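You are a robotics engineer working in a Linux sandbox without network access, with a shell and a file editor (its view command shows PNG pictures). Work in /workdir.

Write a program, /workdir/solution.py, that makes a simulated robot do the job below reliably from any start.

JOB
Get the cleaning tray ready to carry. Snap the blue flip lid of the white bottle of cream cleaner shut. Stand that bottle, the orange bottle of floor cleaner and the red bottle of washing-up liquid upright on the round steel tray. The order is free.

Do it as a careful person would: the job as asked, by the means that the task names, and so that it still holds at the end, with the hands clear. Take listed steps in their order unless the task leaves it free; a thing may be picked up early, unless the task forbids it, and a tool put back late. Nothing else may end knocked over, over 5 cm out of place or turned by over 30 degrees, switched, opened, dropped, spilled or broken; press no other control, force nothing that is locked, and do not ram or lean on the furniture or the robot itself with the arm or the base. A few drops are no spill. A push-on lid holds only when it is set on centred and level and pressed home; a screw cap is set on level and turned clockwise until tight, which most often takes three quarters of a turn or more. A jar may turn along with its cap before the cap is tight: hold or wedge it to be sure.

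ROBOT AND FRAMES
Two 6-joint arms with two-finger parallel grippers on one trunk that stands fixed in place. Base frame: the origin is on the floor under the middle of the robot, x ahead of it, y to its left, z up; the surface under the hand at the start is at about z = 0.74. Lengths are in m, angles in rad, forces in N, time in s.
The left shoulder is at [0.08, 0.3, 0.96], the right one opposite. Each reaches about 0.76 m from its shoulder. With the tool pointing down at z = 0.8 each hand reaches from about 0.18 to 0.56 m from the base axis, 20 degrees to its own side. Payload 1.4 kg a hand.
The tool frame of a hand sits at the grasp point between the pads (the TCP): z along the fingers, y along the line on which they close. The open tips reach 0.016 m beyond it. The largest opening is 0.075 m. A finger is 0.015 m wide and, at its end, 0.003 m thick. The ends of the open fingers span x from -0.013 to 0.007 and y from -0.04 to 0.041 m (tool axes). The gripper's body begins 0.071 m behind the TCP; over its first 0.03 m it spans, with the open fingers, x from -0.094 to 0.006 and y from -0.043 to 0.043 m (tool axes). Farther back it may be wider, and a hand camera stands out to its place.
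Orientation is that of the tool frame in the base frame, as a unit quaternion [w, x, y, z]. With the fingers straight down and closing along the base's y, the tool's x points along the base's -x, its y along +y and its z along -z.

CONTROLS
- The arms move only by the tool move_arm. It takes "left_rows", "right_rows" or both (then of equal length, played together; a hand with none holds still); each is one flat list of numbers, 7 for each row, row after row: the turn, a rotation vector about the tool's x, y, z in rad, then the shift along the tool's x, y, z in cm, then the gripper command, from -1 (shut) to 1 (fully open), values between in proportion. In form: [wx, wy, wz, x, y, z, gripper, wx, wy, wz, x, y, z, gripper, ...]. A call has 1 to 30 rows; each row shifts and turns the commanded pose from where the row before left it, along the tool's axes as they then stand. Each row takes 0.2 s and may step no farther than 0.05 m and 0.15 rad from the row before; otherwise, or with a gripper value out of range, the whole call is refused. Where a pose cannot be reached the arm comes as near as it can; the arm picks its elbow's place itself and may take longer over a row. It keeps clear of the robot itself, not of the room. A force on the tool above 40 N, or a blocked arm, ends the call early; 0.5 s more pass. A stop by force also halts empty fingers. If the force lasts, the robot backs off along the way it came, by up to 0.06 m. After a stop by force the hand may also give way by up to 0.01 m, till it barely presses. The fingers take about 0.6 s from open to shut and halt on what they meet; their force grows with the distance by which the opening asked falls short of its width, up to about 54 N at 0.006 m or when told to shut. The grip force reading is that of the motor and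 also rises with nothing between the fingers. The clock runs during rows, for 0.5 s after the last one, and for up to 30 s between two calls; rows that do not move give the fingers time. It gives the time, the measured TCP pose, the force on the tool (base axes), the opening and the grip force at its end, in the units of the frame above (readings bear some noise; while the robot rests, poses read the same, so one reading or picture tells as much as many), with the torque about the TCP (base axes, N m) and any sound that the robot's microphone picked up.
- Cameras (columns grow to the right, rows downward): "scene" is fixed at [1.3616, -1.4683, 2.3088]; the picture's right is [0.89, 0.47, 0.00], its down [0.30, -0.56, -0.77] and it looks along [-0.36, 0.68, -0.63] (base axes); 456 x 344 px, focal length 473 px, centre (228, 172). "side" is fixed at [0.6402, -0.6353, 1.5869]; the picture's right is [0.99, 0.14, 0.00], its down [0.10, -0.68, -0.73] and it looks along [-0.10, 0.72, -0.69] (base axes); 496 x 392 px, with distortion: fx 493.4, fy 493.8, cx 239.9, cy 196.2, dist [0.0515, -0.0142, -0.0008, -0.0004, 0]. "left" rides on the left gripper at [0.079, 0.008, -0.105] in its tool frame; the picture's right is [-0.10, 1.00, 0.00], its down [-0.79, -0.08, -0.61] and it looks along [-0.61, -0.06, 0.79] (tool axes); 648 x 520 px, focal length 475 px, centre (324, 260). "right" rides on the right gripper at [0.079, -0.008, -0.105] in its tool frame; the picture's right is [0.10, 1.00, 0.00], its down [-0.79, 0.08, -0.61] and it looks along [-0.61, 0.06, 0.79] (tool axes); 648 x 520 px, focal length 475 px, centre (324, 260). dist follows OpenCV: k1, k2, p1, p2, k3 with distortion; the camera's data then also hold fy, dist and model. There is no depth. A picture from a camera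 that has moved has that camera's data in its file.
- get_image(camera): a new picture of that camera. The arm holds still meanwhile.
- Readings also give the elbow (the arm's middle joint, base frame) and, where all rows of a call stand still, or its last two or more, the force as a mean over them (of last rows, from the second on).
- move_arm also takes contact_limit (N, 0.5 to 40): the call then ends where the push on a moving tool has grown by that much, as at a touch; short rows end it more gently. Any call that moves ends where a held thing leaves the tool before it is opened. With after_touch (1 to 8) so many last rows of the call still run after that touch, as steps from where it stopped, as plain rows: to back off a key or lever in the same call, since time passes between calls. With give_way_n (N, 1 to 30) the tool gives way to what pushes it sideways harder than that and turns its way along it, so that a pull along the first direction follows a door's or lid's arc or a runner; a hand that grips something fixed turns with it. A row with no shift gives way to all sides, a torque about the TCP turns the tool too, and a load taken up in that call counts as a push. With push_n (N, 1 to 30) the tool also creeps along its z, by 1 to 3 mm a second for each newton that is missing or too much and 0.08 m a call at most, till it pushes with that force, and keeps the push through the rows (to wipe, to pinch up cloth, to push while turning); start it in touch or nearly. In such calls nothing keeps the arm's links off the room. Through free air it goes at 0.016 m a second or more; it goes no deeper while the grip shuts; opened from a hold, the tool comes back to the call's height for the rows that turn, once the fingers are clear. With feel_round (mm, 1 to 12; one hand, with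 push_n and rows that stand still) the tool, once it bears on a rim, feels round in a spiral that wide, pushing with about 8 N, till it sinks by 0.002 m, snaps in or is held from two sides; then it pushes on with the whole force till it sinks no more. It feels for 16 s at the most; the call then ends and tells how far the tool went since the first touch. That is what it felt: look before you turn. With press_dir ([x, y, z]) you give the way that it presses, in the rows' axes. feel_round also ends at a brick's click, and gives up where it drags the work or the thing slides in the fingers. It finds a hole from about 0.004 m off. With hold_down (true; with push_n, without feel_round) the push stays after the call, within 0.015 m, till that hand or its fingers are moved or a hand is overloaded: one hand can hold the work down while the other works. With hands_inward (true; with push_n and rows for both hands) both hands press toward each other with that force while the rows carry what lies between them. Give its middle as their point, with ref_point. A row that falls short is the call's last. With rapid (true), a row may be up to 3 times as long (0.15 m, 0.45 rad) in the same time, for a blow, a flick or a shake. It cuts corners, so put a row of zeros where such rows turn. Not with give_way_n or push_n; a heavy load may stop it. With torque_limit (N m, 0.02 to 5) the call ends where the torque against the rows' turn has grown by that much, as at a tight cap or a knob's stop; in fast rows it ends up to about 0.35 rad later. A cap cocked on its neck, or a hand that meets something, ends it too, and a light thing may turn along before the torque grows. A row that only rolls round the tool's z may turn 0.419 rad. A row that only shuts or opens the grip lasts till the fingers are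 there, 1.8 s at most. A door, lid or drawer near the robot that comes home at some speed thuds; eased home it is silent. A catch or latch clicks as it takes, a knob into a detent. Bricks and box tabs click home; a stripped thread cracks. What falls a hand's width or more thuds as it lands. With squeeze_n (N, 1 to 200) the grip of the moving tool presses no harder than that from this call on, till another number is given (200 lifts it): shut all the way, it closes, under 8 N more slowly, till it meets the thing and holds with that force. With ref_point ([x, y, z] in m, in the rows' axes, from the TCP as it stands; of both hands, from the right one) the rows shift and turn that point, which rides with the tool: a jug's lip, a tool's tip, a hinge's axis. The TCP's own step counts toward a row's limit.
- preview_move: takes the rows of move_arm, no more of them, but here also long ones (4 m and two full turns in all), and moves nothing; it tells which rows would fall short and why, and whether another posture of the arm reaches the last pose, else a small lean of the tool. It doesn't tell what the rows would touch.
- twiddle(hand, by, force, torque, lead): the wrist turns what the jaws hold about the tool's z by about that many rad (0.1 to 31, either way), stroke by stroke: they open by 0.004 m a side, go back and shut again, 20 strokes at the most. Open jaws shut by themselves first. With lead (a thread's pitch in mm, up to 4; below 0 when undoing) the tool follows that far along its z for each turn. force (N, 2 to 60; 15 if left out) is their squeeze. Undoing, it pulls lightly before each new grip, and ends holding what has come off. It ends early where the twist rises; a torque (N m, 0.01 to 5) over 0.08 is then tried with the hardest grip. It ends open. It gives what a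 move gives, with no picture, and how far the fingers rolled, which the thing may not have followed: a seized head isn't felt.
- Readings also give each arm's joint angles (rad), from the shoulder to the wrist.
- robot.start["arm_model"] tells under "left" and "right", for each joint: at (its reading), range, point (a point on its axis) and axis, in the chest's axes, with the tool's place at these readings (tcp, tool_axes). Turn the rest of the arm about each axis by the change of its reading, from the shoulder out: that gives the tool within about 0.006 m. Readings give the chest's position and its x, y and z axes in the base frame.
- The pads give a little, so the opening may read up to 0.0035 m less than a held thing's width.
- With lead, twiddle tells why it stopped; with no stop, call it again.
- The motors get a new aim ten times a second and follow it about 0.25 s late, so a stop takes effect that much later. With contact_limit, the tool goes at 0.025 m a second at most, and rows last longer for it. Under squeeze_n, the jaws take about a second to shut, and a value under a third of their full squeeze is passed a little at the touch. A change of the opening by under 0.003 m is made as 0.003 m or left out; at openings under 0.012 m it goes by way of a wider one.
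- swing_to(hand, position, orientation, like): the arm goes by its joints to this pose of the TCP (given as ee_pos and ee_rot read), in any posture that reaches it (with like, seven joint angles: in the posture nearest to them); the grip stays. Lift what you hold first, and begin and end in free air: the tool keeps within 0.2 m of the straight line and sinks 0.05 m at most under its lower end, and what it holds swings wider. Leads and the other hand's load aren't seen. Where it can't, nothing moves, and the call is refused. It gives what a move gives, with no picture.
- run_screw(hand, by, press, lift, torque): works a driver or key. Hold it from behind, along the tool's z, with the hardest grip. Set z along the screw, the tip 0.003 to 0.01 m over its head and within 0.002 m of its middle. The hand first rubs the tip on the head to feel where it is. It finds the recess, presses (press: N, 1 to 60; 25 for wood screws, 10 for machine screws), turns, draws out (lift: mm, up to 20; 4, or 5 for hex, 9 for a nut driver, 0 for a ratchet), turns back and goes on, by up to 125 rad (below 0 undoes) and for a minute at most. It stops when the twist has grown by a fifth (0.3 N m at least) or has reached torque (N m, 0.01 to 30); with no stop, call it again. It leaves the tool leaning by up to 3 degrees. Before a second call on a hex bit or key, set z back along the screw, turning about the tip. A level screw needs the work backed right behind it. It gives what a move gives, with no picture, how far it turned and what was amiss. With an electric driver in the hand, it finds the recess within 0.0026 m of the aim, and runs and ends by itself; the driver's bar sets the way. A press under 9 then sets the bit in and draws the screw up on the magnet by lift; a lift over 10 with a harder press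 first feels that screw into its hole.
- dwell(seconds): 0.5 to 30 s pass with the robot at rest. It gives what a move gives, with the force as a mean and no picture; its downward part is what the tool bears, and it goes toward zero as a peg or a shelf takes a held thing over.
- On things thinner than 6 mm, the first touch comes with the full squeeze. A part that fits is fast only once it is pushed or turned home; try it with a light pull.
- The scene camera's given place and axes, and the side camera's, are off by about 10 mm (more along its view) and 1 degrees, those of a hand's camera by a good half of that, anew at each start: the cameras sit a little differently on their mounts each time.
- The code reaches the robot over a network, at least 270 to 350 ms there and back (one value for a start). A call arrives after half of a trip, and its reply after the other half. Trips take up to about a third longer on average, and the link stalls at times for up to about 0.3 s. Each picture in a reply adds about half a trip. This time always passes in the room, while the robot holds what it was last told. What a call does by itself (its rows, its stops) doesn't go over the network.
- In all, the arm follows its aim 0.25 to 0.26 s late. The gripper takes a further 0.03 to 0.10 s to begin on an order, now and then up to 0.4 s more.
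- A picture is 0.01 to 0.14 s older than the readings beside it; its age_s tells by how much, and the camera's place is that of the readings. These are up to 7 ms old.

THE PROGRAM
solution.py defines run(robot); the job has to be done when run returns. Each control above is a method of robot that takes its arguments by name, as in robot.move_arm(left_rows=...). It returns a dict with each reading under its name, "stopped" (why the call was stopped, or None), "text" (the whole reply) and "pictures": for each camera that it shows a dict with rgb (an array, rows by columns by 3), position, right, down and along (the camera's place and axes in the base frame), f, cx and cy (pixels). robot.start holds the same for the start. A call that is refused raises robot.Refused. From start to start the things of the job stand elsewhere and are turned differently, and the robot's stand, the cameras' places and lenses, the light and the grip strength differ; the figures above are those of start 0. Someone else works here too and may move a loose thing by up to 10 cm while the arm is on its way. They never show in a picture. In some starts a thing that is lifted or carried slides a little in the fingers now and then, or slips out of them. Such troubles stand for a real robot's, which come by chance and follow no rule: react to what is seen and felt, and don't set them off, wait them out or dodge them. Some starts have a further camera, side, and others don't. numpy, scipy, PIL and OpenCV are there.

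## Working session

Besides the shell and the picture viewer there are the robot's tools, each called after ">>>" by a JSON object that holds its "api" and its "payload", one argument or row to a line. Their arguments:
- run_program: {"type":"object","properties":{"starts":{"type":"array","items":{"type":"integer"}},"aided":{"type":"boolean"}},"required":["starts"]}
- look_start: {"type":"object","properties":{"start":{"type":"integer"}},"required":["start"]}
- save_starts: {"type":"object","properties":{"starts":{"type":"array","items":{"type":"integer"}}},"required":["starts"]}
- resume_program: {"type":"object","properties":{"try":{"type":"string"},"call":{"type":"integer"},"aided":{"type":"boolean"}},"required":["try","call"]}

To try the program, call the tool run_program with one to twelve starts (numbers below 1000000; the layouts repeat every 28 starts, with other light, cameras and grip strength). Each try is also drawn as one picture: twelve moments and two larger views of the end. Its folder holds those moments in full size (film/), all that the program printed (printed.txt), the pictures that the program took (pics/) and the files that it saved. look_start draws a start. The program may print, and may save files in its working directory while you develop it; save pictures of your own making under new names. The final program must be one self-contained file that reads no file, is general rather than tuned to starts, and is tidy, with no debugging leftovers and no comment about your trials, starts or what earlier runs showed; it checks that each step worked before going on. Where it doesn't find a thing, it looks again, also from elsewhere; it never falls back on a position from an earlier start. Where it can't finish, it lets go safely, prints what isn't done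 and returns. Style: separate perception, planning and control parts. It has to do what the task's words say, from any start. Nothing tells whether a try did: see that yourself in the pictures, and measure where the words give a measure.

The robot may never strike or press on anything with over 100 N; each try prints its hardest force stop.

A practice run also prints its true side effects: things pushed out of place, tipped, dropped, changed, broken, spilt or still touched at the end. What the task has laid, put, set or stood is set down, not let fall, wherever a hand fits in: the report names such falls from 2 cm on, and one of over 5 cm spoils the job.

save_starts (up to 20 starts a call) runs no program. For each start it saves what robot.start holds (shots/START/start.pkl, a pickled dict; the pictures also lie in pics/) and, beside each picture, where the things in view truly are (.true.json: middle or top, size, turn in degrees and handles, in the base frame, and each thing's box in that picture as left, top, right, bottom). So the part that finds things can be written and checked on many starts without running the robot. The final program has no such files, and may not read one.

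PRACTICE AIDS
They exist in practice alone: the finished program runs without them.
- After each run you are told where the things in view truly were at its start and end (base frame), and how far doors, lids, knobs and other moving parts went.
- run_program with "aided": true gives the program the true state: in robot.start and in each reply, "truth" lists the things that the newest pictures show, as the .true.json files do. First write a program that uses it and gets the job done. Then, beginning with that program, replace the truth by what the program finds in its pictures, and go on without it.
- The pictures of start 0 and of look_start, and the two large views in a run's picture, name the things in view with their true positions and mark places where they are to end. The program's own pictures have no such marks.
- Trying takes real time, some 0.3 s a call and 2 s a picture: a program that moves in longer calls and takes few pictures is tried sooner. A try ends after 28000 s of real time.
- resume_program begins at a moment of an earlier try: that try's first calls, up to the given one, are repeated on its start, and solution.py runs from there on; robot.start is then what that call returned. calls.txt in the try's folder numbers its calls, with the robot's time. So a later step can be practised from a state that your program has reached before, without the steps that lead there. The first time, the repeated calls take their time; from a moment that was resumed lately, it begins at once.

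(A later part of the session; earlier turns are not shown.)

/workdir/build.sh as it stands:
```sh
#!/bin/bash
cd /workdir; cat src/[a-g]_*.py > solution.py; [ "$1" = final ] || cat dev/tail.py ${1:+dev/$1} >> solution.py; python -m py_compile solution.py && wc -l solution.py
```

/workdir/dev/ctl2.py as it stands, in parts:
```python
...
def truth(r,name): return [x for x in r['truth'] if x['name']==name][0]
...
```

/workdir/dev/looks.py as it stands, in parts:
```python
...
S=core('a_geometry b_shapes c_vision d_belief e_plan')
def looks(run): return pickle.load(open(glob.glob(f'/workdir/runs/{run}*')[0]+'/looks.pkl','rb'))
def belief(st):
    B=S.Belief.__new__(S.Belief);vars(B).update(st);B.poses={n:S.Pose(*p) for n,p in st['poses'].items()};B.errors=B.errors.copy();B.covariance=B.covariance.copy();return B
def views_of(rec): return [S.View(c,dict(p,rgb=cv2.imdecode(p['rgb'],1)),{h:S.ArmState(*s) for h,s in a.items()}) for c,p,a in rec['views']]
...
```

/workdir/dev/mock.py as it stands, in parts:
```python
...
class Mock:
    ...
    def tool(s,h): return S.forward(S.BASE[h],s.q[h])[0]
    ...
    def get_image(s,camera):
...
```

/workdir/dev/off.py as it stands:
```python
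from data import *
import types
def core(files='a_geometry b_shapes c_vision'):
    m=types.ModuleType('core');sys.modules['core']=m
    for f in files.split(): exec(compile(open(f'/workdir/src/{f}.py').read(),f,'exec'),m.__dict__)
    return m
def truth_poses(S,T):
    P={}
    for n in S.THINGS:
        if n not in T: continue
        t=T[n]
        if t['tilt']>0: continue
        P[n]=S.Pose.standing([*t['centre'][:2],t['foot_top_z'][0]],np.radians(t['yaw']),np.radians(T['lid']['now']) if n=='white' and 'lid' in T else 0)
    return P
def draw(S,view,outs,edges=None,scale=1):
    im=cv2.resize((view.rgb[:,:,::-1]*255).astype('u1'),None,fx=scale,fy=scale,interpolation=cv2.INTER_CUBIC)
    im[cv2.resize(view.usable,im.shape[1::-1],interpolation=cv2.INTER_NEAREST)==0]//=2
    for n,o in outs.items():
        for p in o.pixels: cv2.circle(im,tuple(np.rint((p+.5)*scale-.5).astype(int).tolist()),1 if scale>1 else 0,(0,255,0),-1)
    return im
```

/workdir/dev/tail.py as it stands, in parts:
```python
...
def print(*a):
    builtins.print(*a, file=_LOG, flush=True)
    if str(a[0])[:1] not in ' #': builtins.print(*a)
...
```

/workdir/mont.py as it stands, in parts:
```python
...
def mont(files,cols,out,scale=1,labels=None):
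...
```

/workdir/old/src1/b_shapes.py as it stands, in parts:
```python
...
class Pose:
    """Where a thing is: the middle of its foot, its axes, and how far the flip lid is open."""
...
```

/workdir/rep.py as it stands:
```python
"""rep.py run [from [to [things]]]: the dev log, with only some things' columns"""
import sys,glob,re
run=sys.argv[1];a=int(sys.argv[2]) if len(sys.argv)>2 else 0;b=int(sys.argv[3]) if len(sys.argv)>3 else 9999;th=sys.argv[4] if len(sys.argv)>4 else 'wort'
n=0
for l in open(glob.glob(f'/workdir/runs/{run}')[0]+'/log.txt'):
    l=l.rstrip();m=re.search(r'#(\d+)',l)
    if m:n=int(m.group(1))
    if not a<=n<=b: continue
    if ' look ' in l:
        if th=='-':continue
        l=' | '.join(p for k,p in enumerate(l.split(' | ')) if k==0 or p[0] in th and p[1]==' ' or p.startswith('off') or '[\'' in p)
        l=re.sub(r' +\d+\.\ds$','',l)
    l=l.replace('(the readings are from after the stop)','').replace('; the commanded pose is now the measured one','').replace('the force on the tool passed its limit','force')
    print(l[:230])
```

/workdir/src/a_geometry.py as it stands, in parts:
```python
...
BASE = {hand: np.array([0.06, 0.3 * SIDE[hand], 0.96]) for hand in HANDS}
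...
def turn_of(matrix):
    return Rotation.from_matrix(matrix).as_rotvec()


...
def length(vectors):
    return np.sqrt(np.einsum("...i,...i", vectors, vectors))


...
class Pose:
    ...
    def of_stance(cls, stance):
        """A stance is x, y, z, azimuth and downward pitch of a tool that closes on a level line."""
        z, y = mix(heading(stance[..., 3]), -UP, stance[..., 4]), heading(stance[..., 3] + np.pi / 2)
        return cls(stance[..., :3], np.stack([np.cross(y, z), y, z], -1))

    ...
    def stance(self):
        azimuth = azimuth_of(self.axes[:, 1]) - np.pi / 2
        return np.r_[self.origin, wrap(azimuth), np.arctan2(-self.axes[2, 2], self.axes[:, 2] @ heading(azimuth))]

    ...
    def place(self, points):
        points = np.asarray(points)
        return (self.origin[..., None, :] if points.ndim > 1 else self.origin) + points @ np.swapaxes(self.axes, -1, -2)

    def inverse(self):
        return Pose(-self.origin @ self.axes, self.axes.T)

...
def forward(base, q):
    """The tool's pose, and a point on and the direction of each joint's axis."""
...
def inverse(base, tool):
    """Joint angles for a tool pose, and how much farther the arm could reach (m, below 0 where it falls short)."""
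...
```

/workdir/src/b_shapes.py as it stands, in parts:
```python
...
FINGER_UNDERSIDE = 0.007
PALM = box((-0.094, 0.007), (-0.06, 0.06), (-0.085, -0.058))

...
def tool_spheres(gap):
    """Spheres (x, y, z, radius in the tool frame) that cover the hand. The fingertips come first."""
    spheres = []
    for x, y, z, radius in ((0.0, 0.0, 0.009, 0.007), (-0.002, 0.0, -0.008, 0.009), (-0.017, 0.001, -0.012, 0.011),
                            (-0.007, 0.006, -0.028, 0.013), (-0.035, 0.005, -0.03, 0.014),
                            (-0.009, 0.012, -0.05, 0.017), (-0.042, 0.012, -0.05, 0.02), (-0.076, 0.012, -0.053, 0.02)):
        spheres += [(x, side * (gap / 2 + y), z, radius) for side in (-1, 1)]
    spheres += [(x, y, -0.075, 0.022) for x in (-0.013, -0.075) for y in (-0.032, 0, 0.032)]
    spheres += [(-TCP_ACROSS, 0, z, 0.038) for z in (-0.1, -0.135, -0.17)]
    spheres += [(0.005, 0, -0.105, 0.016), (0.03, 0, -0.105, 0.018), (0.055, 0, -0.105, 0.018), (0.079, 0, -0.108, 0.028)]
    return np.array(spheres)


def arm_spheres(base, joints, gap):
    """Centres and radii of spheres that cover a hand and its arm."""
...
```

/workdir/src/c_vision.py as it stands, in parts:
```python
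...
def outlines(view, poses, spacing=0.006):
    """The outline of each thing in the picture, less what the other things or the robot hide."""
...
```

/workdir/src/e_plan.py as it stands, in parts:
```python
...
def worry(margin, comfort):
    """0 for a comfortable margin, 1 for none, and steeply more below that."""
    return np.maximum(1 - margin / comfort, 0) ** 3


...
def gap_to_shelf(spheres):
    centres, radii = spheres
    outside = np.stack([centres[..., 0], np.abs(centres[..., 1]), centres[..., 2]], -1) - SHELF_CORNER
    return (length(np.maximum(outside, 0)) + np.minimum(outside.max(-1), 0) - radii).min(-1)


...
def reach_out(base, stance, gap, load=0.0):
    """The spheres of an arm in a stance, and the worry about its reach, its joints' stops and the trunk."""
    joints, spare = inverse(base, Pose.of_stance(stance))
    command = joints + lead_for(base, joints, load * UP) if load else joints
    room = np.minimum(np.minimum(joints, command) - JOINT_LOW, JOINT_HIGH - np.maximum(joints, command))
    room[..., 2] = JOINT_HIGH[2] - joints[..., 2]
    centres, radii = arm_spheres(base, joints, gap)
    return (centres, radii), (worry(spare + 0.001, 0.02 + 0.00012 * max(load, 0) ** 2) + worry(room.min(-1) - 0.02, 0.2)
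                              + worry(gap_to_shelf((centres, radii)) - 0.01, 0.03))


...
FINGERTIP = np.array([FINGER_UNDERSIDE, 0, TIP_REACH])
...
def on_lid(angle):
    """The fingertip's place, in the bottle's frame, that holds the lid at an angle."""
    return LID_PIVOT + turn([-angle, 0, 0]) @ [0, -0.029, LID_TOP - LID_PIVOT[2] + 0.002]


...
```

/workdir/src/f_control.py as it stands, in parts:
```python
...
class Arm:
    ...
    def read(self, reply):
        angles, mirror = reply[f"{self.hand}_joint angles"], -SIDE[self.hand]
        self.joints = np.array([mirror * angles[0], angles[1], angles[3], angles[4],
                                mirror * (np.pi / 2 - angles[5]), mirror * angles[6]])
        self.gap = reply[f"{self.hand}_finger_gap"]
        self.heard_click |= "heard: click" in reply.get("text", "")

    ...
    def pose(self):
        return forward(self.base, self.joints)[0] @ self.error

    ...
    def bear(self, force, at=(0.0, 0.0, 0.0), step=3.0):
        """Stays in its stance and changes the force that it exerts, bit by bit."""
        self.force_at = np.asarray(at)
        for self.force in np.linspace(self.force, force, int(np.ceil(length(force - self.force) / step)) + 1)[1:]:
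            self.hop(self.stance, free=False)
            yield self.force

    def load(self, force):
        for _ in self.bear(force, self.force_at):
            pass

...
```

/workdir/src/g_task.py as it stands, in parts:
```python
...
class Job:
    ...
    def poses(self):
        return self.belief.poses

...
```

```bash
cd /workdir && python rep.py 028_start21 0 900 r | grep -v "load" | cut -c1-170 | head -90
```

```text
#10 t=11 survey
  #47 look sdlr | r s0.70/273 -2,2,-0 y0
#47 t=66 shut_lid
   plan_press ['right', 0.78, 0.85, 0.0] 0s
  #62 look sdlr | r s0.72/398 -2,2,-0 y0 | off [-3  3 -5]
  #68 look sdr | r s0.70/379 -2,1,0 y0 | off [-1  0 -3]
  #74 look sdr | r s0.69/376 -2,0,0 y-0 | off [-1  0 -3]
  #84 look sdr | r s0.69/380 -2,0,0 y-0 | off [ 1 -3  5]
  #93 look sdr | r s0.69/376 -2,0,0 y-0 | off [ 0  0 -1]
  #102 look sdr | r s0.68/382 -3,1,0 y-0 | off [ 0 -1 -1]
  #108 look sdr | r s0.68/365 -3,1,0 y0 | off [1 0 2]
   #115 !! ['heard: click']
  #127 look sdr | r s0.69/368 -3,1,0 y-0 | off [-2  2 -2]
#127 t=144 withdraw
  #136 look sdlr | r s0.71/287 -3,1,0 y-0
   plan_deliveries ['white', np.False_, 0.96] 15s
#136 t=153 transfer white right pick [0.519 0.004 0.943 0.569 0.03 ] place [ 0.784 -0.195  0.946 -0.034  0.03 ] worry 0.00 0.01
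  #150 look sdlr | r s0.64/318 -3,1,0 y-0 | off [ 1 -4 -9]
  #156 look sdr | r s0.68/265 -4,-0,0 y-0 | off [-1  0 -5]
  #161 look r | r s0.00/0 -5,-1,0 y-0 | off [ 2  1 -5]
  #165 look r | r s0.00/0 -6,-2,0 y-0 | off [-2  0 -1]
  #176 look sdlr | r s0.70/284 -7,-3,0 y-0 | off [ 0 -3 -6]
#176 t=200 put
  #182 look sdlr | r s0.73/284 -7,-4,0 y-0 | off [ 2 -4  9]
  #190 look sdlr | r s0.70/285 -7,-5,0 y-0 | off [-1  0 -2]
  #198 look sdlr | r s0.70/273 -7,-6,0 y0 | off [-1  1 -2]
  #205 look sdlr | r s0.72/253 -8,-5,0 y0 | off [0 1 1]
  #213 look sdlr | r s0.72/261 -8,-5,0 y1 | off [ 0  0 -4]
#222 t=245 withdraw
  #234 look sdlr | r s0.72/352 -8,-5,0 y0
   plan_deliveries ['orange', np.False_, 0.87] 2s
#234 t=254 transfer orange right pick [0.661 0.158 0.981 0.658 0.   ] place [ 0.744 -0.285  0.984 -0.253  0.   ] worry 0.15 0.02
  #244 look sdlr | r s0.69/375 -8,-6,0 y0 | off [ 1 -1 -8]
  #253 look sdlr | r s0.68/276 -8,-6,0 y0 | off [-1 -1 -4]
  #259 look sdr | r s0.69/254 -8,-6,0 y0 | off [-1 -2 -1]
  #266 look r | r s0.37/40 -8,-5,0 y0 | off [-1 -1 -2]
  #269 look r | r s0.29/35 -9,-5,0 y0 | off [0 0 2]
  #281 look sdlr | r s0.69/254 -9,-5,0 y0 | off [ -1  -1 -10]
#281 t=303 put
   #282 !! ['stopped (right hand): force at 40 N ']
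Trouble: the right arm met with resistance.
#282 t=307 put_away
  #287 look sdlr | r s0.69/302 -9,-5,0 y1 | off [2 2 9]
  #297 look sdlr | r s0.69/264 -9,-5,0 y1 | off [-3  4  2]
#297 t=318 withdraw
  #309 look sdlr | r s0.71/338 -9,-5,0 y1
   plan_deliveries ['orange', np.False_, 0.76] 2s
#309 t=330 transfer orange right pick [0.65  0.136 0.981 0.762 0.081] place [ 0.744 -0.285  0.984 -0.189  0.081] worry 0.05 0.01
  #318 look sdlr | r s0.70/361 -9,-5,0 y1
  #328 look sdlr | r s0.68/263 -9,-5,0 y1 | off [ 0 -4 -5]
  #334 look sdr | r s0.68/267 -9,-5,0 y0 | off [ 1 -3 -1]
  #340 look r | r s0.64/45 -10,-5,0 y0 | off [-1  0  0]
  #352 look sdlr | r s0.67/273 -9,-5,0 y0 | off [ -1  -1 -14]
#352 t=374 put
  #359 look sdlr | r s0.67/327 -9,-6,0 y0 | off [ 1  5 -9]
  #367 look sdlr | r s0.64/337 -10,-5,0 y-0 | off [1 3 4]
  #375 look sdlr | r s0.64/328 -10,-5,0 y-0 | off [-1  0 13]
  #383 look sdlr | r s0.63/328 -9,-5,0 y-0 | off [ 0 -2 -2]
  #390 look sdlr | r s0.63/323 -10,-5,0 y-1 | off [0 3 2]
  #397 look sdlr | r s0.64/327 -10,-6,0 y-1 | off [-1  0  0]
#407 t=428 withdraw
  #421 look sdlr | r s0.63/359 -10,-6,0 y-1
   plan_deliveries ['red', np.True_, 0.9] 0s
#421 t=440 relay
   plan_relay [0.04] 2s
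#421 t=440 transfer red left pick [ 0.787  0.129  0.946 -0.118  0.086] place [ 0.667  0.065  0.946 -0.577  0.086] worry 0.00 0.01
  #430 look sdlr | r s0.73/465 -10,-6,0 y-0
  #438 look sdlr | r s0.73/438 -9,-7,-0 y-0 | off [ 3 -3 12]
  #444 look sdl | r s0.56/341 -9,-8,-0 y-0 | off [ 9  2 10]
  #451 look l | r s0.61/103 19,-10,-1 y7 | off [ 1 -1 -6] ['red']
Trouble: not where it was: red.
  #458 look sdlr | r s0.67/407 -6,-8,-2 y3 | off [-5  3  7] ['red']
#458 t=478 withdraw
  #473 look sdlr | r s0.66/451 -7,-8,-1 y2
   plan_deliveries ['red', np.True_, 1.4] 1s
#473 t=494 relay
   plan_relay [0.04] 2s
#473 t=494 transfer red left pick [ 0.791  0.127  0.945 -0.129  0.044] place [ 0.666  0.062  0.946 -0.619  0.044] worry 0.00 0.01
  #483 look sdlr | r s0.74/448 -7,-9,-1 y2 | off [-1  1  7]
  #491 look sdlr | r s0.70/438 -7,-9,-0 y1 | off [ 4 -5  6]
  #497 look sdl | r s0.57/340 -7,-9,-0 y1 | off [4 1 1]
  #502 look l | r s0.62/108 15,-8,0 y5 | off [ 1 -3  5] ['red']
Trouble: not where it was: red.
  #509 look sdlr | r s0.67/430 -4,-8,-1 y4 | off [-5  0 10] ['red']
#509 t=532 withdraw
  #524 look sdlr | r s0.65/460 -5,-9,-0 y3
   plan_deliveries ['red', np.True_, 1.9] 0s
#524 t=548 relay
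   plan_relay [0.04] 2s
#524 t=548 transfer red left pick [ 0.792  0.126  0.945 -0.137  0.028] place [ 0.666  0.061  0.946 -0.626  0.028] worry 0.00 0.01
```

```bash
cd /workdir && python rep.py 028_start19 330 520 ot | grep -v "load" | cut -c1-190 | head -50; python rep.py 028_start21 420 460 wort | cut -c1-220
```

```text
  #335 look sdlr | o s0.75/312 7,1,-0 y1 | t s0.79/310 6,-1,-2 | off [0 0 0]
#343 t=347 withdraw
  #355 look sdlr | o s0.72/414 8,1,-0 y1 | t s0.79/393 6,-1,-2
   plan_deliveries ['orange', np.False_, 0.13] 0s
#355 t=357 transfer orange right pick [0.473 0.234 0.981 0.126 0.062] place [ 0.753 -0.096  0.983  0.622  0.062] worry 0.11 0.01
  #367 look sdlr | o s0.66/259 7,1,-0 y1 | t s0.84/254 6,-1,-2 | off [-1  1 -4]
  #375 look sdlr | o s0.63/310 7,0,-0 y1 | t s0.80/231 6,-2,-2 | off [ 0 -1  0]
  #381 look sdr | o s0.59/310 7,0,-0 y1 | t s0.83/231 6,-2,-2 | off [1 0 3]
  #386 look r | o s0.00/0 7,0,-0 y1 | t s0.00/0 6,-2,-2 | off [1 0 1] ['orange']
Trouble: not where it was: orange.
  #393 look sdlr | o s0.00/0 7,0,-0 y1 | t s0.84/231 6,-2,-2 | off [-2  2  3] ['orange']
#393 t=393 withdraw
  #407 look sdlr | o s0.00/0 7,0,-0 y1 | t s0.81/330 6,-2,-2 ['orange']
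#407 t=407 survey
  #448 look sdlr | o s0.74/290 8,0,0 y1 | t s0.80/330 6,-2,-2
   plan_deliveries ['orange', np.False_, 0.13] 0s
#448 t=457 transfer orange right pick [0.473 0.233 0.981 0.124 0.067] place [ 0.753 -0.097  0.983  0.615  0.067] worry 0.11 0.01
  #457 look sdlr | o s0.73/361 8,0,0 y2 | t s0.85/285 6,-2,-2
  #465 look sdlr | o s0.68/306 8,-0,0 y2 | t s0.81/231 6,-2,-2 | off [-1  0 -6]
  #471 look sdr | o s0.59/307 8,-0,0 y1 | t s0.82/231 6,-2,-2 | off [-3  0  5]
  #476 look r | o s0.36/108 6,-1,0 y1 | t s0.00/0 6,-2,-2 | off [ 5  0 -5]
  #481 look r | o s0.00/0 6,-1,0 y1 | t s0.00/0 6,-2,-2 | off [-4 -2  1] ['orange']
Trouble: not where it was: orange.
  #488 look sdlr | o s0.00/0 6,-1,0 y1 | t s0.84/231 6,-2,-2 | off [ 0  1 -7] ['orange']
#488 t=495 withdraw
  #500 look sdlr | o s0.00/0 6,-1,0 y1 | t s0.80/327 6,-2,-2 ['orange']
#500 t=507 survey
  #421 look sdlr | w s0.68/410 -13,-7,-0 y-1 L0/-0 | o s0.68/355 -15,-6,0 y-4 | r s0.63/359 -10,-6,0 y-1 | t s0.81/335 -14,-6,-1
   plan_deliveries ['red', np.True_, 0.9] 0s
#421 t=440 relay
   plan_relay [0.04] 2s
#421 t=440 transfer red left pick [ 0.787  0.129  0.946 -0.118  0.086] place [ 0.667  0.065  0.946 -0.577  0.086] worry 0.00 0.01
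  #430 look sdlr | w s0.64/424 -13,-7,-0 y-1 L0/-0 | o s0.64/355 -15,-7,0 y-3 | r s0.73/465 -10,-6,0 y-0 | t s0.80/335 -14,-6,-1
  #438 look sdlr | w s0.69/381 -13,-8,-1 y-1 L0/-0 | o s0.60/224 -15,-7,0 y-4 | r s0.73/438 -9,-7,-0 y-0 | t s0.80/259 -14,-7,-1 | off [ 3 -3 12]
  #444 look sdl | w s0.72/191 -13,-8,-1 y-2 L0/-0 | o s0.62/175 -15,-8,0 y-4 | r s0.56/341 -9,-8,-0 y-0 | t s0.82/173 -14,-8,-1 | off [ 9  2 10]
  #451 look l | w s0.00/0 -13,-8,-1 y-2 L0/-0 | o s0.00/0 -15,-8,0 y-4 | r s0.61/103 19,-10,-1 y7 | t s0.00/0 -14,-8,-1 | off [ 1 -1 -6] ['red']
Trouble: not where it was: red.
  #458 look sdlr | w s0.68/308 -11,-9,-0 y-2 L0/-0 | o s0.60/224 -14,-9,0 y-4 | r s0.67/407 -6,-8,-2 y3 | t s0.81/256 -12,-9,-1 | off [-5  3  7] ['red']
#458 t=478 withdraw
```

```bash
cd /workdir && cat dev/looks.py; cd dev; python looks.py 028_start21 '[444,451]' 
```

```text
from off import *
S=core('a_geometry b_shapes c_vision d_belief e_plan')
def looks(run): return pickle.load(open(glob.glob(f'/workdir/runs/{run}*')[0]+'/looks.pkl','rb'))
def belief(st):
    B=S.Belief.__new__(S.Belief);vars(B).update(st);B.poses={n:S.Pose(*p) for n,p in st['poses'].items()};B.errors=B.errors.copy();B.covariance=B.covariance.copy();return B
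def views_of(rec): return [S.View(c,dict(p,rgb=cv2.imdecode(p['rgb'],1)),{h:S.ArmState(*s) for h,s in a.items()}) for c,p,a in rec['views']]
def show(run,ns,cams=None,out='/workdir/v/a.png',cols=3,scale=.75):
    ims=[];lab=[]
    for rec in looks(run):
        if rec['n'] not in ns: continue
        B=belief(rec['after']);V=views_of(rec);B.fit(V,1)
        for v in V:
            if cams and v.camera not in cams: continue
            im=draw(S,v,S.outlines(v,B.poses),scale=2)
            ims.append(cv2.resize(im,(648,520),interpolation=cv2.INTER_AREA));lab.append(f"{rec['n']} {v.camera}")
    mont(ims,cols,out,scale,lab)
if __name__=='__main__': show(sys.argv[1],eval(sys.argv[2]),sys.argv[3].split(',') if len(sys.argv)>3 else None)
```

View /workdir/v/a.png

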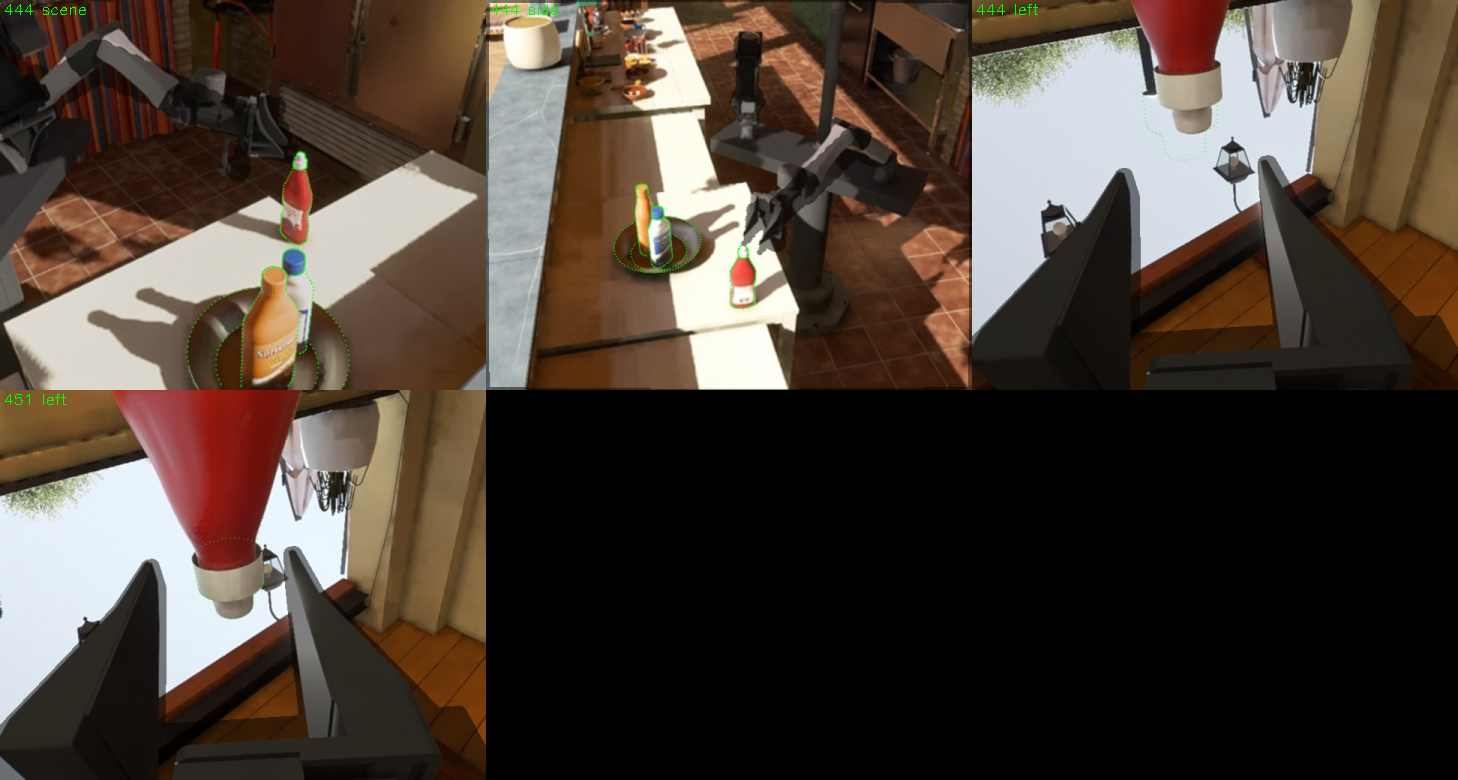

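```bash
cd /workdir/dev; python - <<'EOF'
from looks import *
ims=[];lab=[]
for rec in looks('028_start19'):
    if rec['n'] not in (381,386,471,476,481): continue
    B=belief(rec['belief']);V=views_of(rec);B.fit(V,2)
    for v in V:
        if v.camera!='right': continue
        im=draw(S,v,S.outlines(v,B.poses),scale=2)
        ims.append(cv2.resize(im,(648,520),interpolation=cv2.INTER_AREA));lab.append(f"{rec['n']} {v.camera} {B.support['orange']:.2f}")
mont(ims,3,'/workdir/v/a.png',.75,lab)
EOF
```

```text
(no output)
```

View /workdir/v/a.png

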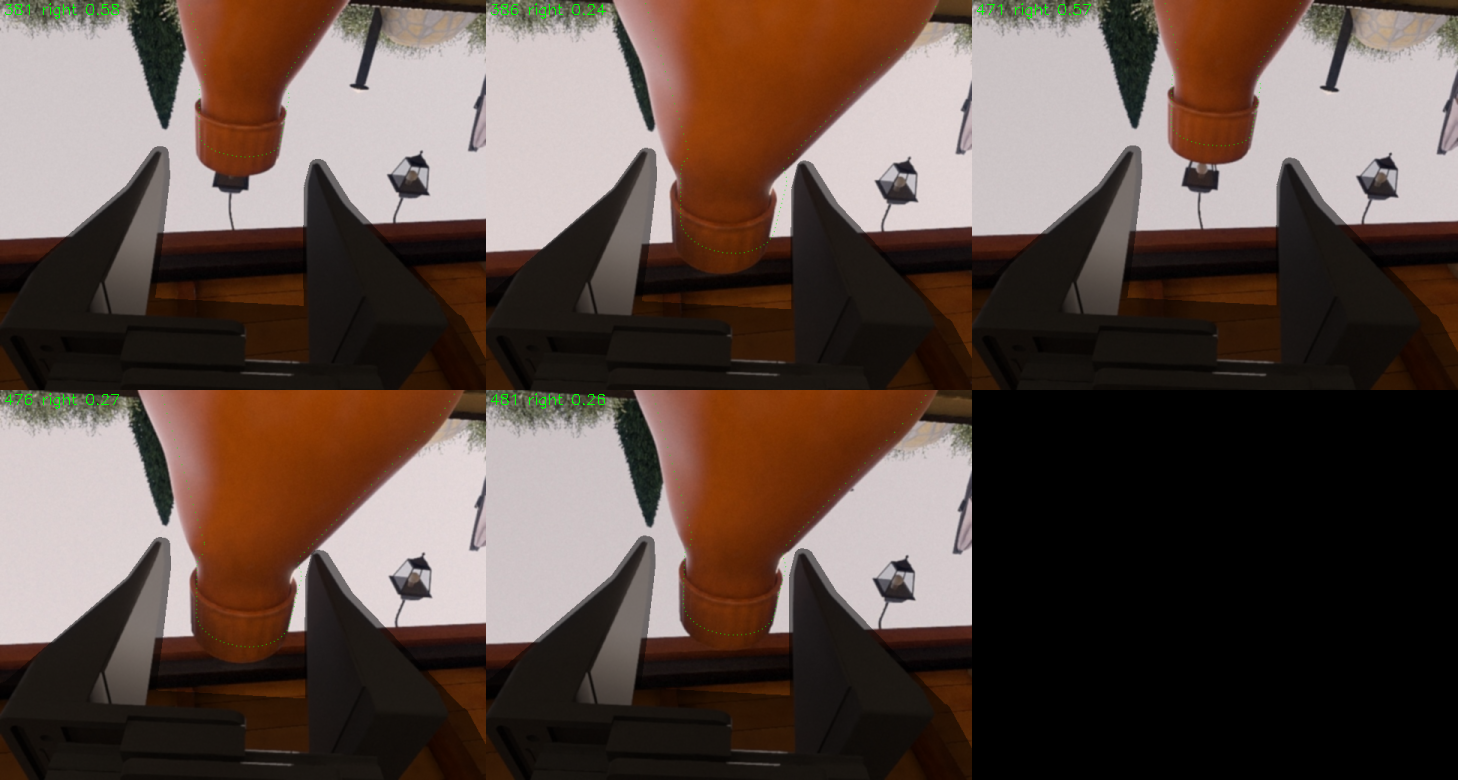

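```bash
cd /workdir && python rep.py 028_start20 40 260 w | cut -c1-190 | head -44; python rep.py 028_start24 40 240 w | cut -c1-190 | head -36; grep -h -B1 -A1 "heard: click" runs/02[78]*/log.txt | grep load
```

```text
  #47 look sdlr | w s0.69/305 -2,-2,-0 y-2 L110/110
#47 t=71 shut_lid
   plan_press ['right', 1.14, 0.2, 0.87] 1s
#47 t=71 relay
   plan_relay [0.21] 10s
#47 t=71 transfer white right pick [ 0.63  -0.175  0.943 -0.132  0.527] place [ 0.585 -0.027  0.943  1.402  0.527] worry 0.02 0.05
  #59 look sdlr | w s0.73/488 -2,-2,-0 y-2 L110/110 | off [-2 -1 -1]
  #67 look sdlr | w s0.75/468 -2,-2,-0 y-1 L110/110 | off [0 0 0]
  #73 look sdr | w s0.73/379 -2,-2,-0 y-1 L110/110 | off [0 1 1]
  #78 look r | w s0.73/145 -1,-2,-0 y-1 L110/110 | off [0 0 1]
#79 t=111 load 0->6 gap 0.0391 off [-1.018  0.209 -1.029] F [-6.3, -2.1, -0.2]
  #89 look sdlr | w s0.66/360 -1,-2,0 y-0 L110/110 | off [  0   1 -11]
#89 t=118 put
  #98 look sdlr | w s0.66/406 -1,-3,0 y0 t2/2 L109/110 | off [2 2 4]
  #105 look sdlr | w s0.68/384 -1,-3,1 y-0 L111/110 | off [ 2 -2  1]
  #113 look sdlr | w s0.68/376 -1,-3,1 y-0 L111/110 | off [-2 -1  0]
  #120 look sdlr | w s0.67/387 -2,-3,1 y0 L111/110 | off [-2  0 -1]
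  #126 look sdlr | w s0.68/388 -1,-3,1 y0 L111/110 | off [ 1  1 -1]
#129 t=158 load 6->0 gap 0.0391 off [1.296 0.931 4.654] F [11.9, 2.5, -3.1]
#135 t=166 withdraw
  #147 look sdlr | w s0.64/404 -2,-3,0 y-1 L110/110
#147 t=176 shut_lid
   plan_press ['left', -1.05, 0.61, 0.06] 0s
  #157 look sdlr | w s0.67/373 -2,-3,0 y-0 L110/110 | off [1 1 4]
  #163 look sdl | w s0.68/195 -2,-3,0 y-0 L110/110 | off [2 1 1]
  #169 look sdl | w s0.64/199 -2,-4,0 y-0 L110/110 | off [ 1  3 -1]
  #179 look sdl | w s0.63/224 -2,-5,-0 y-0 L90/92 | off [0 0 3]
  #188 look sdl | w s0.62/233 -2,-5,0 y0 L61/64 | off [-1  1 -3]
  #197 look sdl | w s0.63/261 -2,-5,0 y1 L27/29 | off [1 1 0]
  #204 look sdl | w s0.66/250 -2,-5,0 y2 L4/7 | off [1 1 1]
#213 t=247 load 18->0 gap 0.0 off [  0.02   11.624 -11.531] F [-2.0, 1.7, 16.7]
  #226 look sdl | w s0.72/227 -2,-3,0 y2 L4/5 | off [-1 -1 -3]
#226 t=258 withdraw
  #236 look sdlr | w s0.77/286 -2,-3,1 y-0 L4/5
#236 t=268 shut_lid
   plan_press ['left', -0.45, 0.65, 0.03] 0s
  #246 look sdlr | w s0.75/359 -2,-3,0 y-1 L4/5 | off [3 2 1]
  #252 look sdl | w s0.79/262 -2,-4,0 y-1 L4/5 | off [1 1 2]
  #258 look sdl | w s0.70/310 -2,-4,1 y-1 L4/5 | off [ 1  0 -2]
  #47 look sdlr | w s0.67/233 4,-3,-0 y1 L108/110
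#47 t=65 shut_lid
   plan_press ['right', 0.2, 0.28, 0.18] 0s
  #61 look sdlr | w s0.68/308 4,-3,-0 y0 L108/110 | off [ 1 -1 -1]
  #69 look sdlr | w s0.67/345 4,-3,-0 y-1 L109/110 | off [1 0 0]
  #75 look sdr | w s0.70/312 3,-5,0 y-2 L110/110 | off [2 1 2]
  #83 look sdr | w s0.74/370 2,-5,0 y-1 L110/110 | off [-1  0 -4]
  #93 look sdr | w s0.75/352 2,-5,-0 y-1 L96/97 | off [ 0 -2  0]
  #102 look sdr | w s0.70/361 2,-4,-0 y-2 L65/66 | off [0 1 4]
  #111 look sdr | w s0.71/365 2,-4,-1 y-2 L32/33 | off [ 0 -1  2]
  #118 look sdr | w s0.69/288 2,-4,-0 y-1 L1/5 | off [-2  0 -4]
#123 t=138 load 10->0 gap 0.0 off [ -2.152  -9.619 -11.43 ] F [3.8, -0.5, 10.0]
  #134 look sdr | w s0.77/337 2,-4,-0 y-1 L4/5 | off [ 1  1 -2]
#134 t=147 withdraw
  #145 look sdlr | w s0.71/383 2,-4,-0 y-1 L4/5
#145 t=157 shut_lid
   plan_press ['right', 0.2, 0.27, 0.18] 0s
  #155 look sdlr | w s0.72/322 2,-4,-0 y-0 L4/5 | off [0 0 0]
  #161 look sdr | w s0.73/213 2,-4,-0 y-0 L4/5 | off [0 0 0]
  #167 look sdr | w s0.76/315 2,-5,-0 y-0 L4/5 | off [ 1  2 -5]
  #176 look sdr | w s0.72/290 2,-5,0 y-0 L1/5 | off [-1 -2  1]
#182 t=194 load 12->0 gap 0.0 off [ -4.519  -8.995 -11.695] F [-0.1, -1.1, 10.3]
  #193 look sdr | w s0.76/303 2,-5,-0 y-0 L5/5 | off [2 0 0]
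#193 t=203 withdraw
  #205 look sdlr | w s0.71/392 2,-5,-0 y-0 L5/5
#205 t=214 shut_lid
   plan_press ['right', 0.2, 0.27, 0.18] 0s
  #216 look sdlr | w s0.71/290 2,-5,-0 y-0 L5/5 | off [2 1 1]
  #222 look sdr | w s0.70/211 2,-5,-0 y-0 L5/5 | off [-1  0  0]
  #230 look sdr | w s0.76/324 2,-5,-0 y-0 L4/5 | off [ 0  1 -4]
  #239 look sdr | w s0.71/293 2,-5,-0 y-0 L1/5 | off [-1 -2  2]
#116 t=142 load 18->0 gap 0.0 off [-2.84  -2.428 -6.25 ] F [-0.3, 1.6, 13.8]
#196 t=227 load 16->0 gap 0.0 off [ -2.43    9.374 -10.331] F [2.5, -1.2, 14.9]
#114 t=139 load 14->0 gap 0.0 off [-2.173 -1.722 -9.028] F [2.3, 2.9, 13.2]
#113 t=132 load 8->0 gap 0.0 off [-2.065 -3.204 -5.856] F [1.8, 0.6, 5.0]
#118 t=134 load 10->0 gap 0.0 off [-2.606  3.795 -5.424] F [1.1, -0.8, 7.2]
#123 t=146 load 24->0 gap 0.0 off [ -4.905   4.285 -12.225] F [1.4, -1.6, 22.2]
#119 t=139 load 18->0 gap 0.0 off [ 0.715 -5.288 -8.839] F [-0.8, 0.6, 15.4]
#184 t=214 load 20->0 gap 0.0 off [ -5.312  -8.198 -13.652] F [1.4, 0.9, 18.0]
#119 t=136 load 12->0 gap 0.0 off [-1.456 -5.849 -8.071] F [-1.2, 0.3, 11.8]
#114 t=136 load 16->0 gap 0.0 off [-2.865  1.044 -9.236] F [0.4, 0.5, 14.3]
#131 t=146 load 18->0 gap 0.0 off [  5.854   4.564 -12.223] F [1.9, -1.6, 14.9]
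#115 t=134 load 14->0 gap 0.0 off [-2.981 -4.305 -9.602] F [-1.8, -0.1, 10.2]
#120 t=139 load 18->0 gap 0.0 off [ 4.035 -6.804 -8.25 ] F [-1.0, 0.5, 15.4]
#119 t=136 load 12->0 gap 0.0 off [ 0.05   2.014 -6.798] F [2.7, -3.6, 12.6]
```

```bash
cd /workdir && cat > dev/t28.py <<'EOF'
import sys,pickle,glob,re,numpy as np
np.set_printoptions(precision=1,suppress=True,linewidth=200)
exec(open('/workdir/src/a_geometry.py').read()); exec(open('/workdir/src/b_shapes.py').read())
for run in sys.argv[1:]:
    S=pickle.load(open(f'/workdir/runs/{run}/swings.pkl','rb'))
    k0=next(k for k,s in enumerate(S) if s['force'][2]<-1)
    p0=forward(BASE[S[k0]['hand']],S[k0-1]['q'])[0]
    print(run,'pitch %.2f'%p0.stance[4], 'az %.2f'%p0.stance[3], S[k0]['force']/length(S[k0]['force'])*10, 'q',S[k0]['q']*57.3)
    for s in S[k0-2:]:
        if s['n']>S[k0]['n']+3 and not s['force'].any(): break
        p=forward(BASE[s['hand']],s['q'])[0]
        tip=lambda p:p.place([0.007,0,0.016])
        print('  ',s['n'],'f %.0f'%length(s['force']),'tip',(tip(p)-tip(p0))*1000,'turn',np.degrees(turn_of(p.axes@p0.axes.T)),'F',np.array(s['F']))
EOF
python dev/t28.py 028_start20 028_start24 028_start14 028_start19; ls runs/028_start20 runs/028_start20/film
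```

```text
028_start20 pitch 0.60 az -1.05 [  0.    0.5 -10. ] q [-27.2  46.3  55.5  26.7 -24.9  22.7]
   199 f 0 tip [-1.6  0.8  0.8] turn [ 0.2  0.5 -0. ] F [ 5.1 -1.6  0.7]
   200 f 0 tip [0. 0. 0.] turn [0. 0. 0.] F [ 3.9 -1.3  1.5]
   205 f 2 tip [ 0.5 -0.4 -3. ] turn [-0.2  0.   0.1] F [ 8.6 -4.   4.2]
   206 f 4 tip [ 0.3 -0.4 -3.9] turn [-0.3 -0.   0.2] F [ 6.2 -3.3  5.8]
   207 f 6 tip [-1.1  1.1 -5.2] turn [0.2 0.5 0.3] F [ 1.6 -1.1  6.6]
   208 f 8 tip [-1.2  2.1 -6.5] turn [0.3 0.5 0.6] F [ 4.3 -2.3  8.5]
   209 f 10 tip [-2.7  3.2 -7.7] turn [0.7 1.  0.7] F [ 4.6 -1.5 12.2]
   210 f 12 tip [-3.6  6.8 -9.4] turn [1.2 1.7 0.9] F [ 2.3 -0.1 12.8]
   211 f 14 tip [ -2.8   6.3 -10.9] turn [1.  1.6 1. ] F [ 2.2 -0.1 13.8]
   212 f 16 tip [ -1.5   9.5 -11.5] turn [1.1 1.7 1.4] F [ 0.2  1.1 14.8]
   213 f 18 tip [ -1.3  11.5 -13.7] turn [1.5 2.  1.7] F [-2.   1.7 16.7]
   214 f 15 tip [ -0.5  11.2 -10.8] turn [1.3 1.7 1.6] F [-0.9  1.2 14. ]
   215 f 12 tip [ 0.6 10.6 -9.8] turn [1.1 1.3 1.6] F [-4.7  3.5  9.5]
   216 f 9 tip [ 0.7  8.4 -7.8] turn [0.8 0.9 1.3] F [-2.8  2.3  7.4]
   217 f 6 tip [ 1.3  5.6 -5.4] turn [0.4 0.4 1.1] F [ 7.3 -2.2  7.1]
   218 f 3 tip [ 0.8  3.8 -3.6] turn [0.2 0.2 0.9] F [ 5.  -2.1  5.6]
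028_start24 pitch 0.26 az 0.20 [  0.   -0.5 -10. ] q [ 3.  56.  54.  -4.3  8.5  0.1]
   113 f 0 tip [ 0.1 -1.3  7. ] turn [-0.1 -0.1 -0.4] F [ 0.2 -0.8  1.2]
   114 f 0 tip [0. 0. 0.] turn [0. 0. 0.] F [-6.7 -0.7  0.9]
   119 f 2 tip [-0.6 -1.7 -0.5] turn [-0.   0.6 -0.2] F [-9.7 -0.5  0.5]
   120 f 4 tip [-0.8 -2.3 -2.4] turn [-0.2  0.8 -0.1] F [2.  0.5 4.8]
   121 f 6 tip [-0.7 -4.1 -3.3] turn [-0.3  1.1 -0.7] F [ 1.3 -0.9  6.4]
   122 f 8 tip [-0.9 -5.6 -5.7] turn [-0.3  1.3 -0.8] F [-7.1  0.5  7.7]
   123 f 10 tip [ -0.3 -10.   -8.1] turn [-0.4  1.3 -1.4] F [ 3.8 -0.5 10. ]
   124 f 8 tip [ 0.7 -9.3 -6. ] turn [-0.4  0.9 -1.3] F [-2.  -0.2  6.8]
   125 f 5 tip [ 0.9 -8.4 -3.9] turn [-0.3  0.6 -1. ] F [-3.5 -0.7  4.2]
   126 f 3 tip [ 1.1 -7.  -2.2] turn [-0.1  0.3 -0.7] F [-1.9 -0.8  3. ]
028_start14 pitch 0.84 az -0.57 [ -0.3   0.3 -10. ] q [-29.2  40.5  57.9  40.3  -1.9   2.9]
   106 f 0 tip [ 0.2 -0.6  1.3] turn [-0.2 -0.4 -0.2] F [ 4.  -1.2  2.6]
   107 f 0 tip [0. 0. 0.] turn [0. 0. 0.] F [-6.   2.8 -2.2]
   112 f 2 tip [-0.1  0.1 -2. ] turn [ 0.   0.3 -0.1] F [-3.6  1.7  1.2]
   113 f 4 tip [-0.9  0.5 -2.5] turn [0.3 0.4 0. ] F [ 2.7 -1.   4.5]
   114 f 6 tip [-0.8  0.  -2.7] turn [ 0.1  0.4 -0.1] F [ 2.4 -0.7  6.3]
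   115 f 8 tip [-1.   0.6 -4. ] turn [ 0.3  0.6 -0. ] F [ 2.1 -1.3  8.8]
   116 f 10 tip [-1.9  0.2 -4.1] turn [ 0.5  0.7 -0. ] F [1.4 0.7 9.1]
   117 f 12 tip [-1.9  1.7 -5.1] turn [0.6 1.  0.1] F [ 3.  -2.5 13.1]
   118 f 14 tip [-2.7  2.2 -7.3] turn [0.8 1.4 0. ] F [ 2.  -1.4 14.3]
   119 f 16 tip [-3.4  1.  -7.3] turn [ 0.9  1.4 -0. ] F [-0.4  1.2 15.4]
   120 f 18 tip [-3.9  2.6 -9.5] turn [1.  1.7 0.1] F [ 1.5 -0.8 18.7]
   121 f 20 tip [ -4.    2.9 -10.4] turn [1.  1.8 0.1] F [ 2.  -1.4 19.6]
   122 f 22 tip [ -4.4   3.6 -12. ] turn [1.3 2.1 0.1] F [-2.6  1.1 18.8]
   123 f 24 tip [ -4.8   3.7 -13.2] turn [1.3 2.1 0.1] F [ 1.4 -1.6 22.2]
   124 f 21 tip [ -3.6   3.1 -13.4] turn [1.3 2.1 0.1] F [ 0.   0.4 19.6]
   125 f 18 tip [ -3.3   2.1 -10.8] turn [0.9 1.8 0.2] F [-0.1  0.6 17.4]
   126 f 15 tip [-2.4  2.  -9.2] turn [0.8 1.4 0.3] F [-0.3  1.1 12.9]
   127 f 12 tip [-2.1  2.  -8.9] turn [0.8 1.5 0.3] F [-1.5  0.7 10.2]
   128 f 9 tip [-0.9  0.9 -6.3] turn [0.4 1.  0.2] F [-4.7  2.7  5. ]
   129 f 6 tip [-0.2  0.6 -5.6] turn [0.3 0.8 0.2] F [-4.7  2.3  3.6]
   130 f 3 tip [ 0.6 -0.2 -4.4] turn [0.1 0.4 0.1] F [ 8.4 -4.2  5.9]
028_start19 pitch 0.29 az -1.53 [  0.3   0.  -10. ] q [-33.4  43.2  75.5  -0.7 -50.9  19. ]
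   117 f 0 tip [2.8 1.  3. ] turn [-0.2 -0.2  0.2] F [ 0.8 -0.7 -1.1]
   118 f 0 tip [0. 0. 0.] turn [0. 0. 0.] F [ 4.1 -2.1  0. ]
   123 f 2 tip [ 1.6  2.3 -4.8] turn [0.5 0.  0.7] F [0.8 0.  1.6]
   124 f 4 tip [ 1.8  1.7 -6.4] turn [0.7 0.1 1. ] F [ 0.3 -0.5  2.4]
   125 f 6 tip [ 1.5  1.5 -6.9] turn [0.8 0.1 1. ] F [ 4.4 -2.2  3.8]
   126 f 8 tip [ 2.   2.3 -7.8] turn [0.9 0.1 1.1] F [-4.2  2.5  6.6]
   127 f 10 tip [ 4.   2.4 -9.5] turn [ 0.8 -0.3  1.7] F [ 2.9 -2.1  8.5]
   128 f 12 tip [  4.3   3.5 -11.1] turn [ 1.4 -0.2  1.9] F [ 1.1 -0.1 10.3]
   129 f 14 tip [  5.1   4.6 -11. ] turn [ 1.6 -0.1  2. ] F [ 2.3 -1.3 12.3]
   130 f 16 tip [  6.3   4.7 -13. ] turn [ 1.6 -0.2  2.4] F [-3.7  1.4 14.1]
   131 f 18 tip [  6.5   5.2 -14.5] turn [1.9 0.1 2.6] F [ 1.9 -1.6 14.9]
   132 f 15 tip [  4.4   3.7 -13.5] turn [1.6 0.3 2.1] F [ 1.5 -0.1 12.6]
   133 f 12 tip [  3.6   3.1 -13.1] turn [1.3 0.1 1.7] F [-2.   0.6  8.6]
   134 f 9 tip [  3.8   2.9 -10. ] turn [0.8 0.  1.5] F [-2.1  1.   7.1]
   135 f 6 tip [ 2.5  2.5 -8.7] turn [0.5 0.1 1.2] F [ 3.1 -1.8  4. ]
   136 f 3 tip [ 2.6  1.9 -7.6] turn [0.2 0.  1. ] F [-4.   2.   1.1]
runs/028_start20:
calls.txt
film
film.png
log.txt
looks.pkl
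pics
printed.txt
solution.py
swings.pkl

runs/028_start20/film:
00_0s.png
01_102s.png
02_195s.png
03_386s.png
04_467s.png
05_550s.png
06_618s.png
07_663s.png
08_695s.png
09_760s.png
10_811s.png
11_857s.png
```

```bash
cd /workdir && python - <<'EOF'
import re
p='src/e_plan.py';s=open(p).read()
s=s.replace("""    centres, radii = arm_spheres(base, joints, gap)
    return (centres, radii), (worry(spare + 0.001, 0.02 + 0.00012 * max(load, 0) ** 2) + worry(room.min(-1) - 0.02, 0.2)
                              + worry(gap_to_shelf((centres, radii)) - 0.01, 0.03))
""","""    spheres = arm_spheres(base, joints, gap)
    return spheres, (worry(spare + 0.001, 0.02 + 0.00012 * max(load, 0) ** 2) + worry(room.min(-1) - 0.02, 0.2)
                     + worry(gap_to_shelf(spheres) - 0.01, 0.03) + worry(length(tool.place(HAND_CAMERA) - base) - 0.105, 0.05))
""").replace("""    joints, spare = inverse(base, Pose.of_stance(stance))
    command =""","""    tool = Pose.of_stance(stance)
    joints, spare = inverse(base, tool)
    command =""").replace("its joints' stops and the trunk.","its joints' stops and the robot's own body.")
open(p,'w').write(s)
p='src/b_shapes.py';s=open(p).read()
s=s.replace("""PALM = box""","""HAND_CAMERA = np.array([0.079, 0.0, -0.108])
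PALM = box""").replace("(0.079, 0, -0.108, 0.028)","(*HAND_CAMERA, 0.028)")
open(p,'w').write(s)
EOF
cat > dev/px.py <<'EOF'
def press_lid(self, arm):
    toward_foot = self.poses["white"].origin - self.poses["white"].place(on_lid(0))
    B = self.poses['white']; p0 = arm.pose
    def row(f):
        self.robot.get_image(camera='scene'); self.robot.get_image(camera=arm.hand)
        t = SPY.truth['white']; tip = (arm.pose.place(FINGERTIP) - p0.place(FINGERTIP)) @ B.axes * 1000
        print('  f %.0f' % f, 'tip', tip.round(1), 'centre', ((np.array(t['centre']) - B.place([0, 0, .1027])) @ B.axes * 1000).round(1), 'tilt', t['tilt'], 'lid', SPY.truth.get('lid', {}).get('now'), (np.array(SPY.last[arm.hand + '_ft_force']) @ B.axes).round(1))
    row(0)
    for f in arm.bear(26 * toward_foot / length(toward_foot), FINGERTIP, 2.0):
        row(length(f))
        if arm.heard_click or SPY.truth['white']['tilt'] > 5: break
    arm.load(np.zeros(3)); row(0)
    raise SystemExit
Job.press_lid = press_lid
_run2 = run
def run(robot):
    try: _run2(robot)
    except SystemExit: pass
EOF
./build.sh px.py
```

```text
1743 solution.py
```

>>> {"api": "run_program", "payload": {
  "starts": [24,20],
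  "aided": true
}}

```text
start 24: the program ran to its end; ended at 672 s after 782 calls; force stops 0; side effects: cream cleaner is still touched; picture: runs/029_start24/film.png
truly, at the start (base frame, m): cream cleaner flip lid middle [0.777, -0.272, 0.964], turned to 110.0 degrees (shut 0.0, open 150.0); cream cleaner middle [0.778, -0.242, 0.843], turned 178.0 degrees; round tray middle [0.798, 0.144, 0.763], turned 28.0 degrees; cleaner bottle middle [0.57, -0.105, 0.864], turned 84.0 degrees; washing-up liquid middle [0.383, 0.136, 0.852], turned 16.0 degrees; lid middle [0.57, -0.105, 0.979], turned 84.0 degrees
truly, at the end (base frame, m): cream cleaner flip lid middle [0.781, -0.218, 0.953], turned to 5.2 degrees (shut 0.0, open 150.0); cream cleaner middle [0.78, -0.231, 0.844], turned 177.0 degrees; round tray middle [0.798, 0.144, 0.763], turned 28.0 degrees; cleaner bottle middle [0.57, -0.105, 0.864], turned 84.0 degrees; washing-up liquid middle [0.383, 0.136, 0.852], turned 16.0 degrees; lid middle [0.57, -0.105, 0.979], turned 84.0 degrees
truly, parts that move: cream cleaner flip lid turns from 0 (shut) to 150 (open) degrees: 110 at the start, 4.1 to 110 on the way, 5.2 at the end
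Trouble: the right arm met with resistance.
Trouble: the right arm met with resistance.
Trouble: the right arm met with resistance.
Trouble: the right arm met with resistance.
Trouble: the right arm met with resistance.
Trouble: the right arm met with resistance.
Trouble: the right arm met with resistance.
calls 782 cpu 56

start 20: the program ran to its end; ended at 491 s after 454 calls; force stops 1, the hardest at 97 N; side effects: washing up liquid tipped; picture: runs/029_start20/film.png
truly, at the start (base frame, m): cream cleaner flip lid middle [0.662, -0.178, 0.964], turned to 110.0 degrees (shut 0.0, open 150.0); cream cleaner middle [0.632, -0.173, 0.843], turned -100.0 degrees; round tray middle [0.666, 0.223, 0.763], turned -27.0 degrees; cleaner bottle middle [0.482, -0.075, 0.864], turned -55.0 degrees; washing-up liquid middle [0.457, 0.085, 0.852], turned -25.0 degrees; lid middle [0.482, -0.075, 0.979], turned -55.0 degrees
truly, at the end (base frame, m): cream cleaner flip lid middle [0.591, -0.023, 0.952], turned to 5.2 degrees (shut 0.0, open 150.0); cream cleaner middle [0.591, -0.024, 0.843], turned -15.0 degrees; round tray middle [0.667, 0.227, 0.763], turned -24.0 degrees; cleaner bottle middle [0.482, -0.075, 0.864], turned -55.0 degrees; washing-up liquid middle [0.454, 0.149, 0.765], turned -14.0 degrees; lid middle [0.482, -0.075, 0.979], turned -55.0 degrees
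truly, parts that move: cream cleaner flip lid turns from 0 (shut) to 150 (open) degrees: 110 at the start, 3.8 to 110.1 on the way, 5.2 at the end
Trouble: the left arm met with resistance.
Trouble: the left arm met with resistance.
Trouble: not found: red.
Trouble: not found: red.
Trouble: not found: red.
Not done: the cream cleaner's lid is not shut; the cream cleaner does not stand on the tray; the floor cleaner does not stand on the tray; the washing-up liquid does not stand on the tray.
calls 454 cpu 62
```

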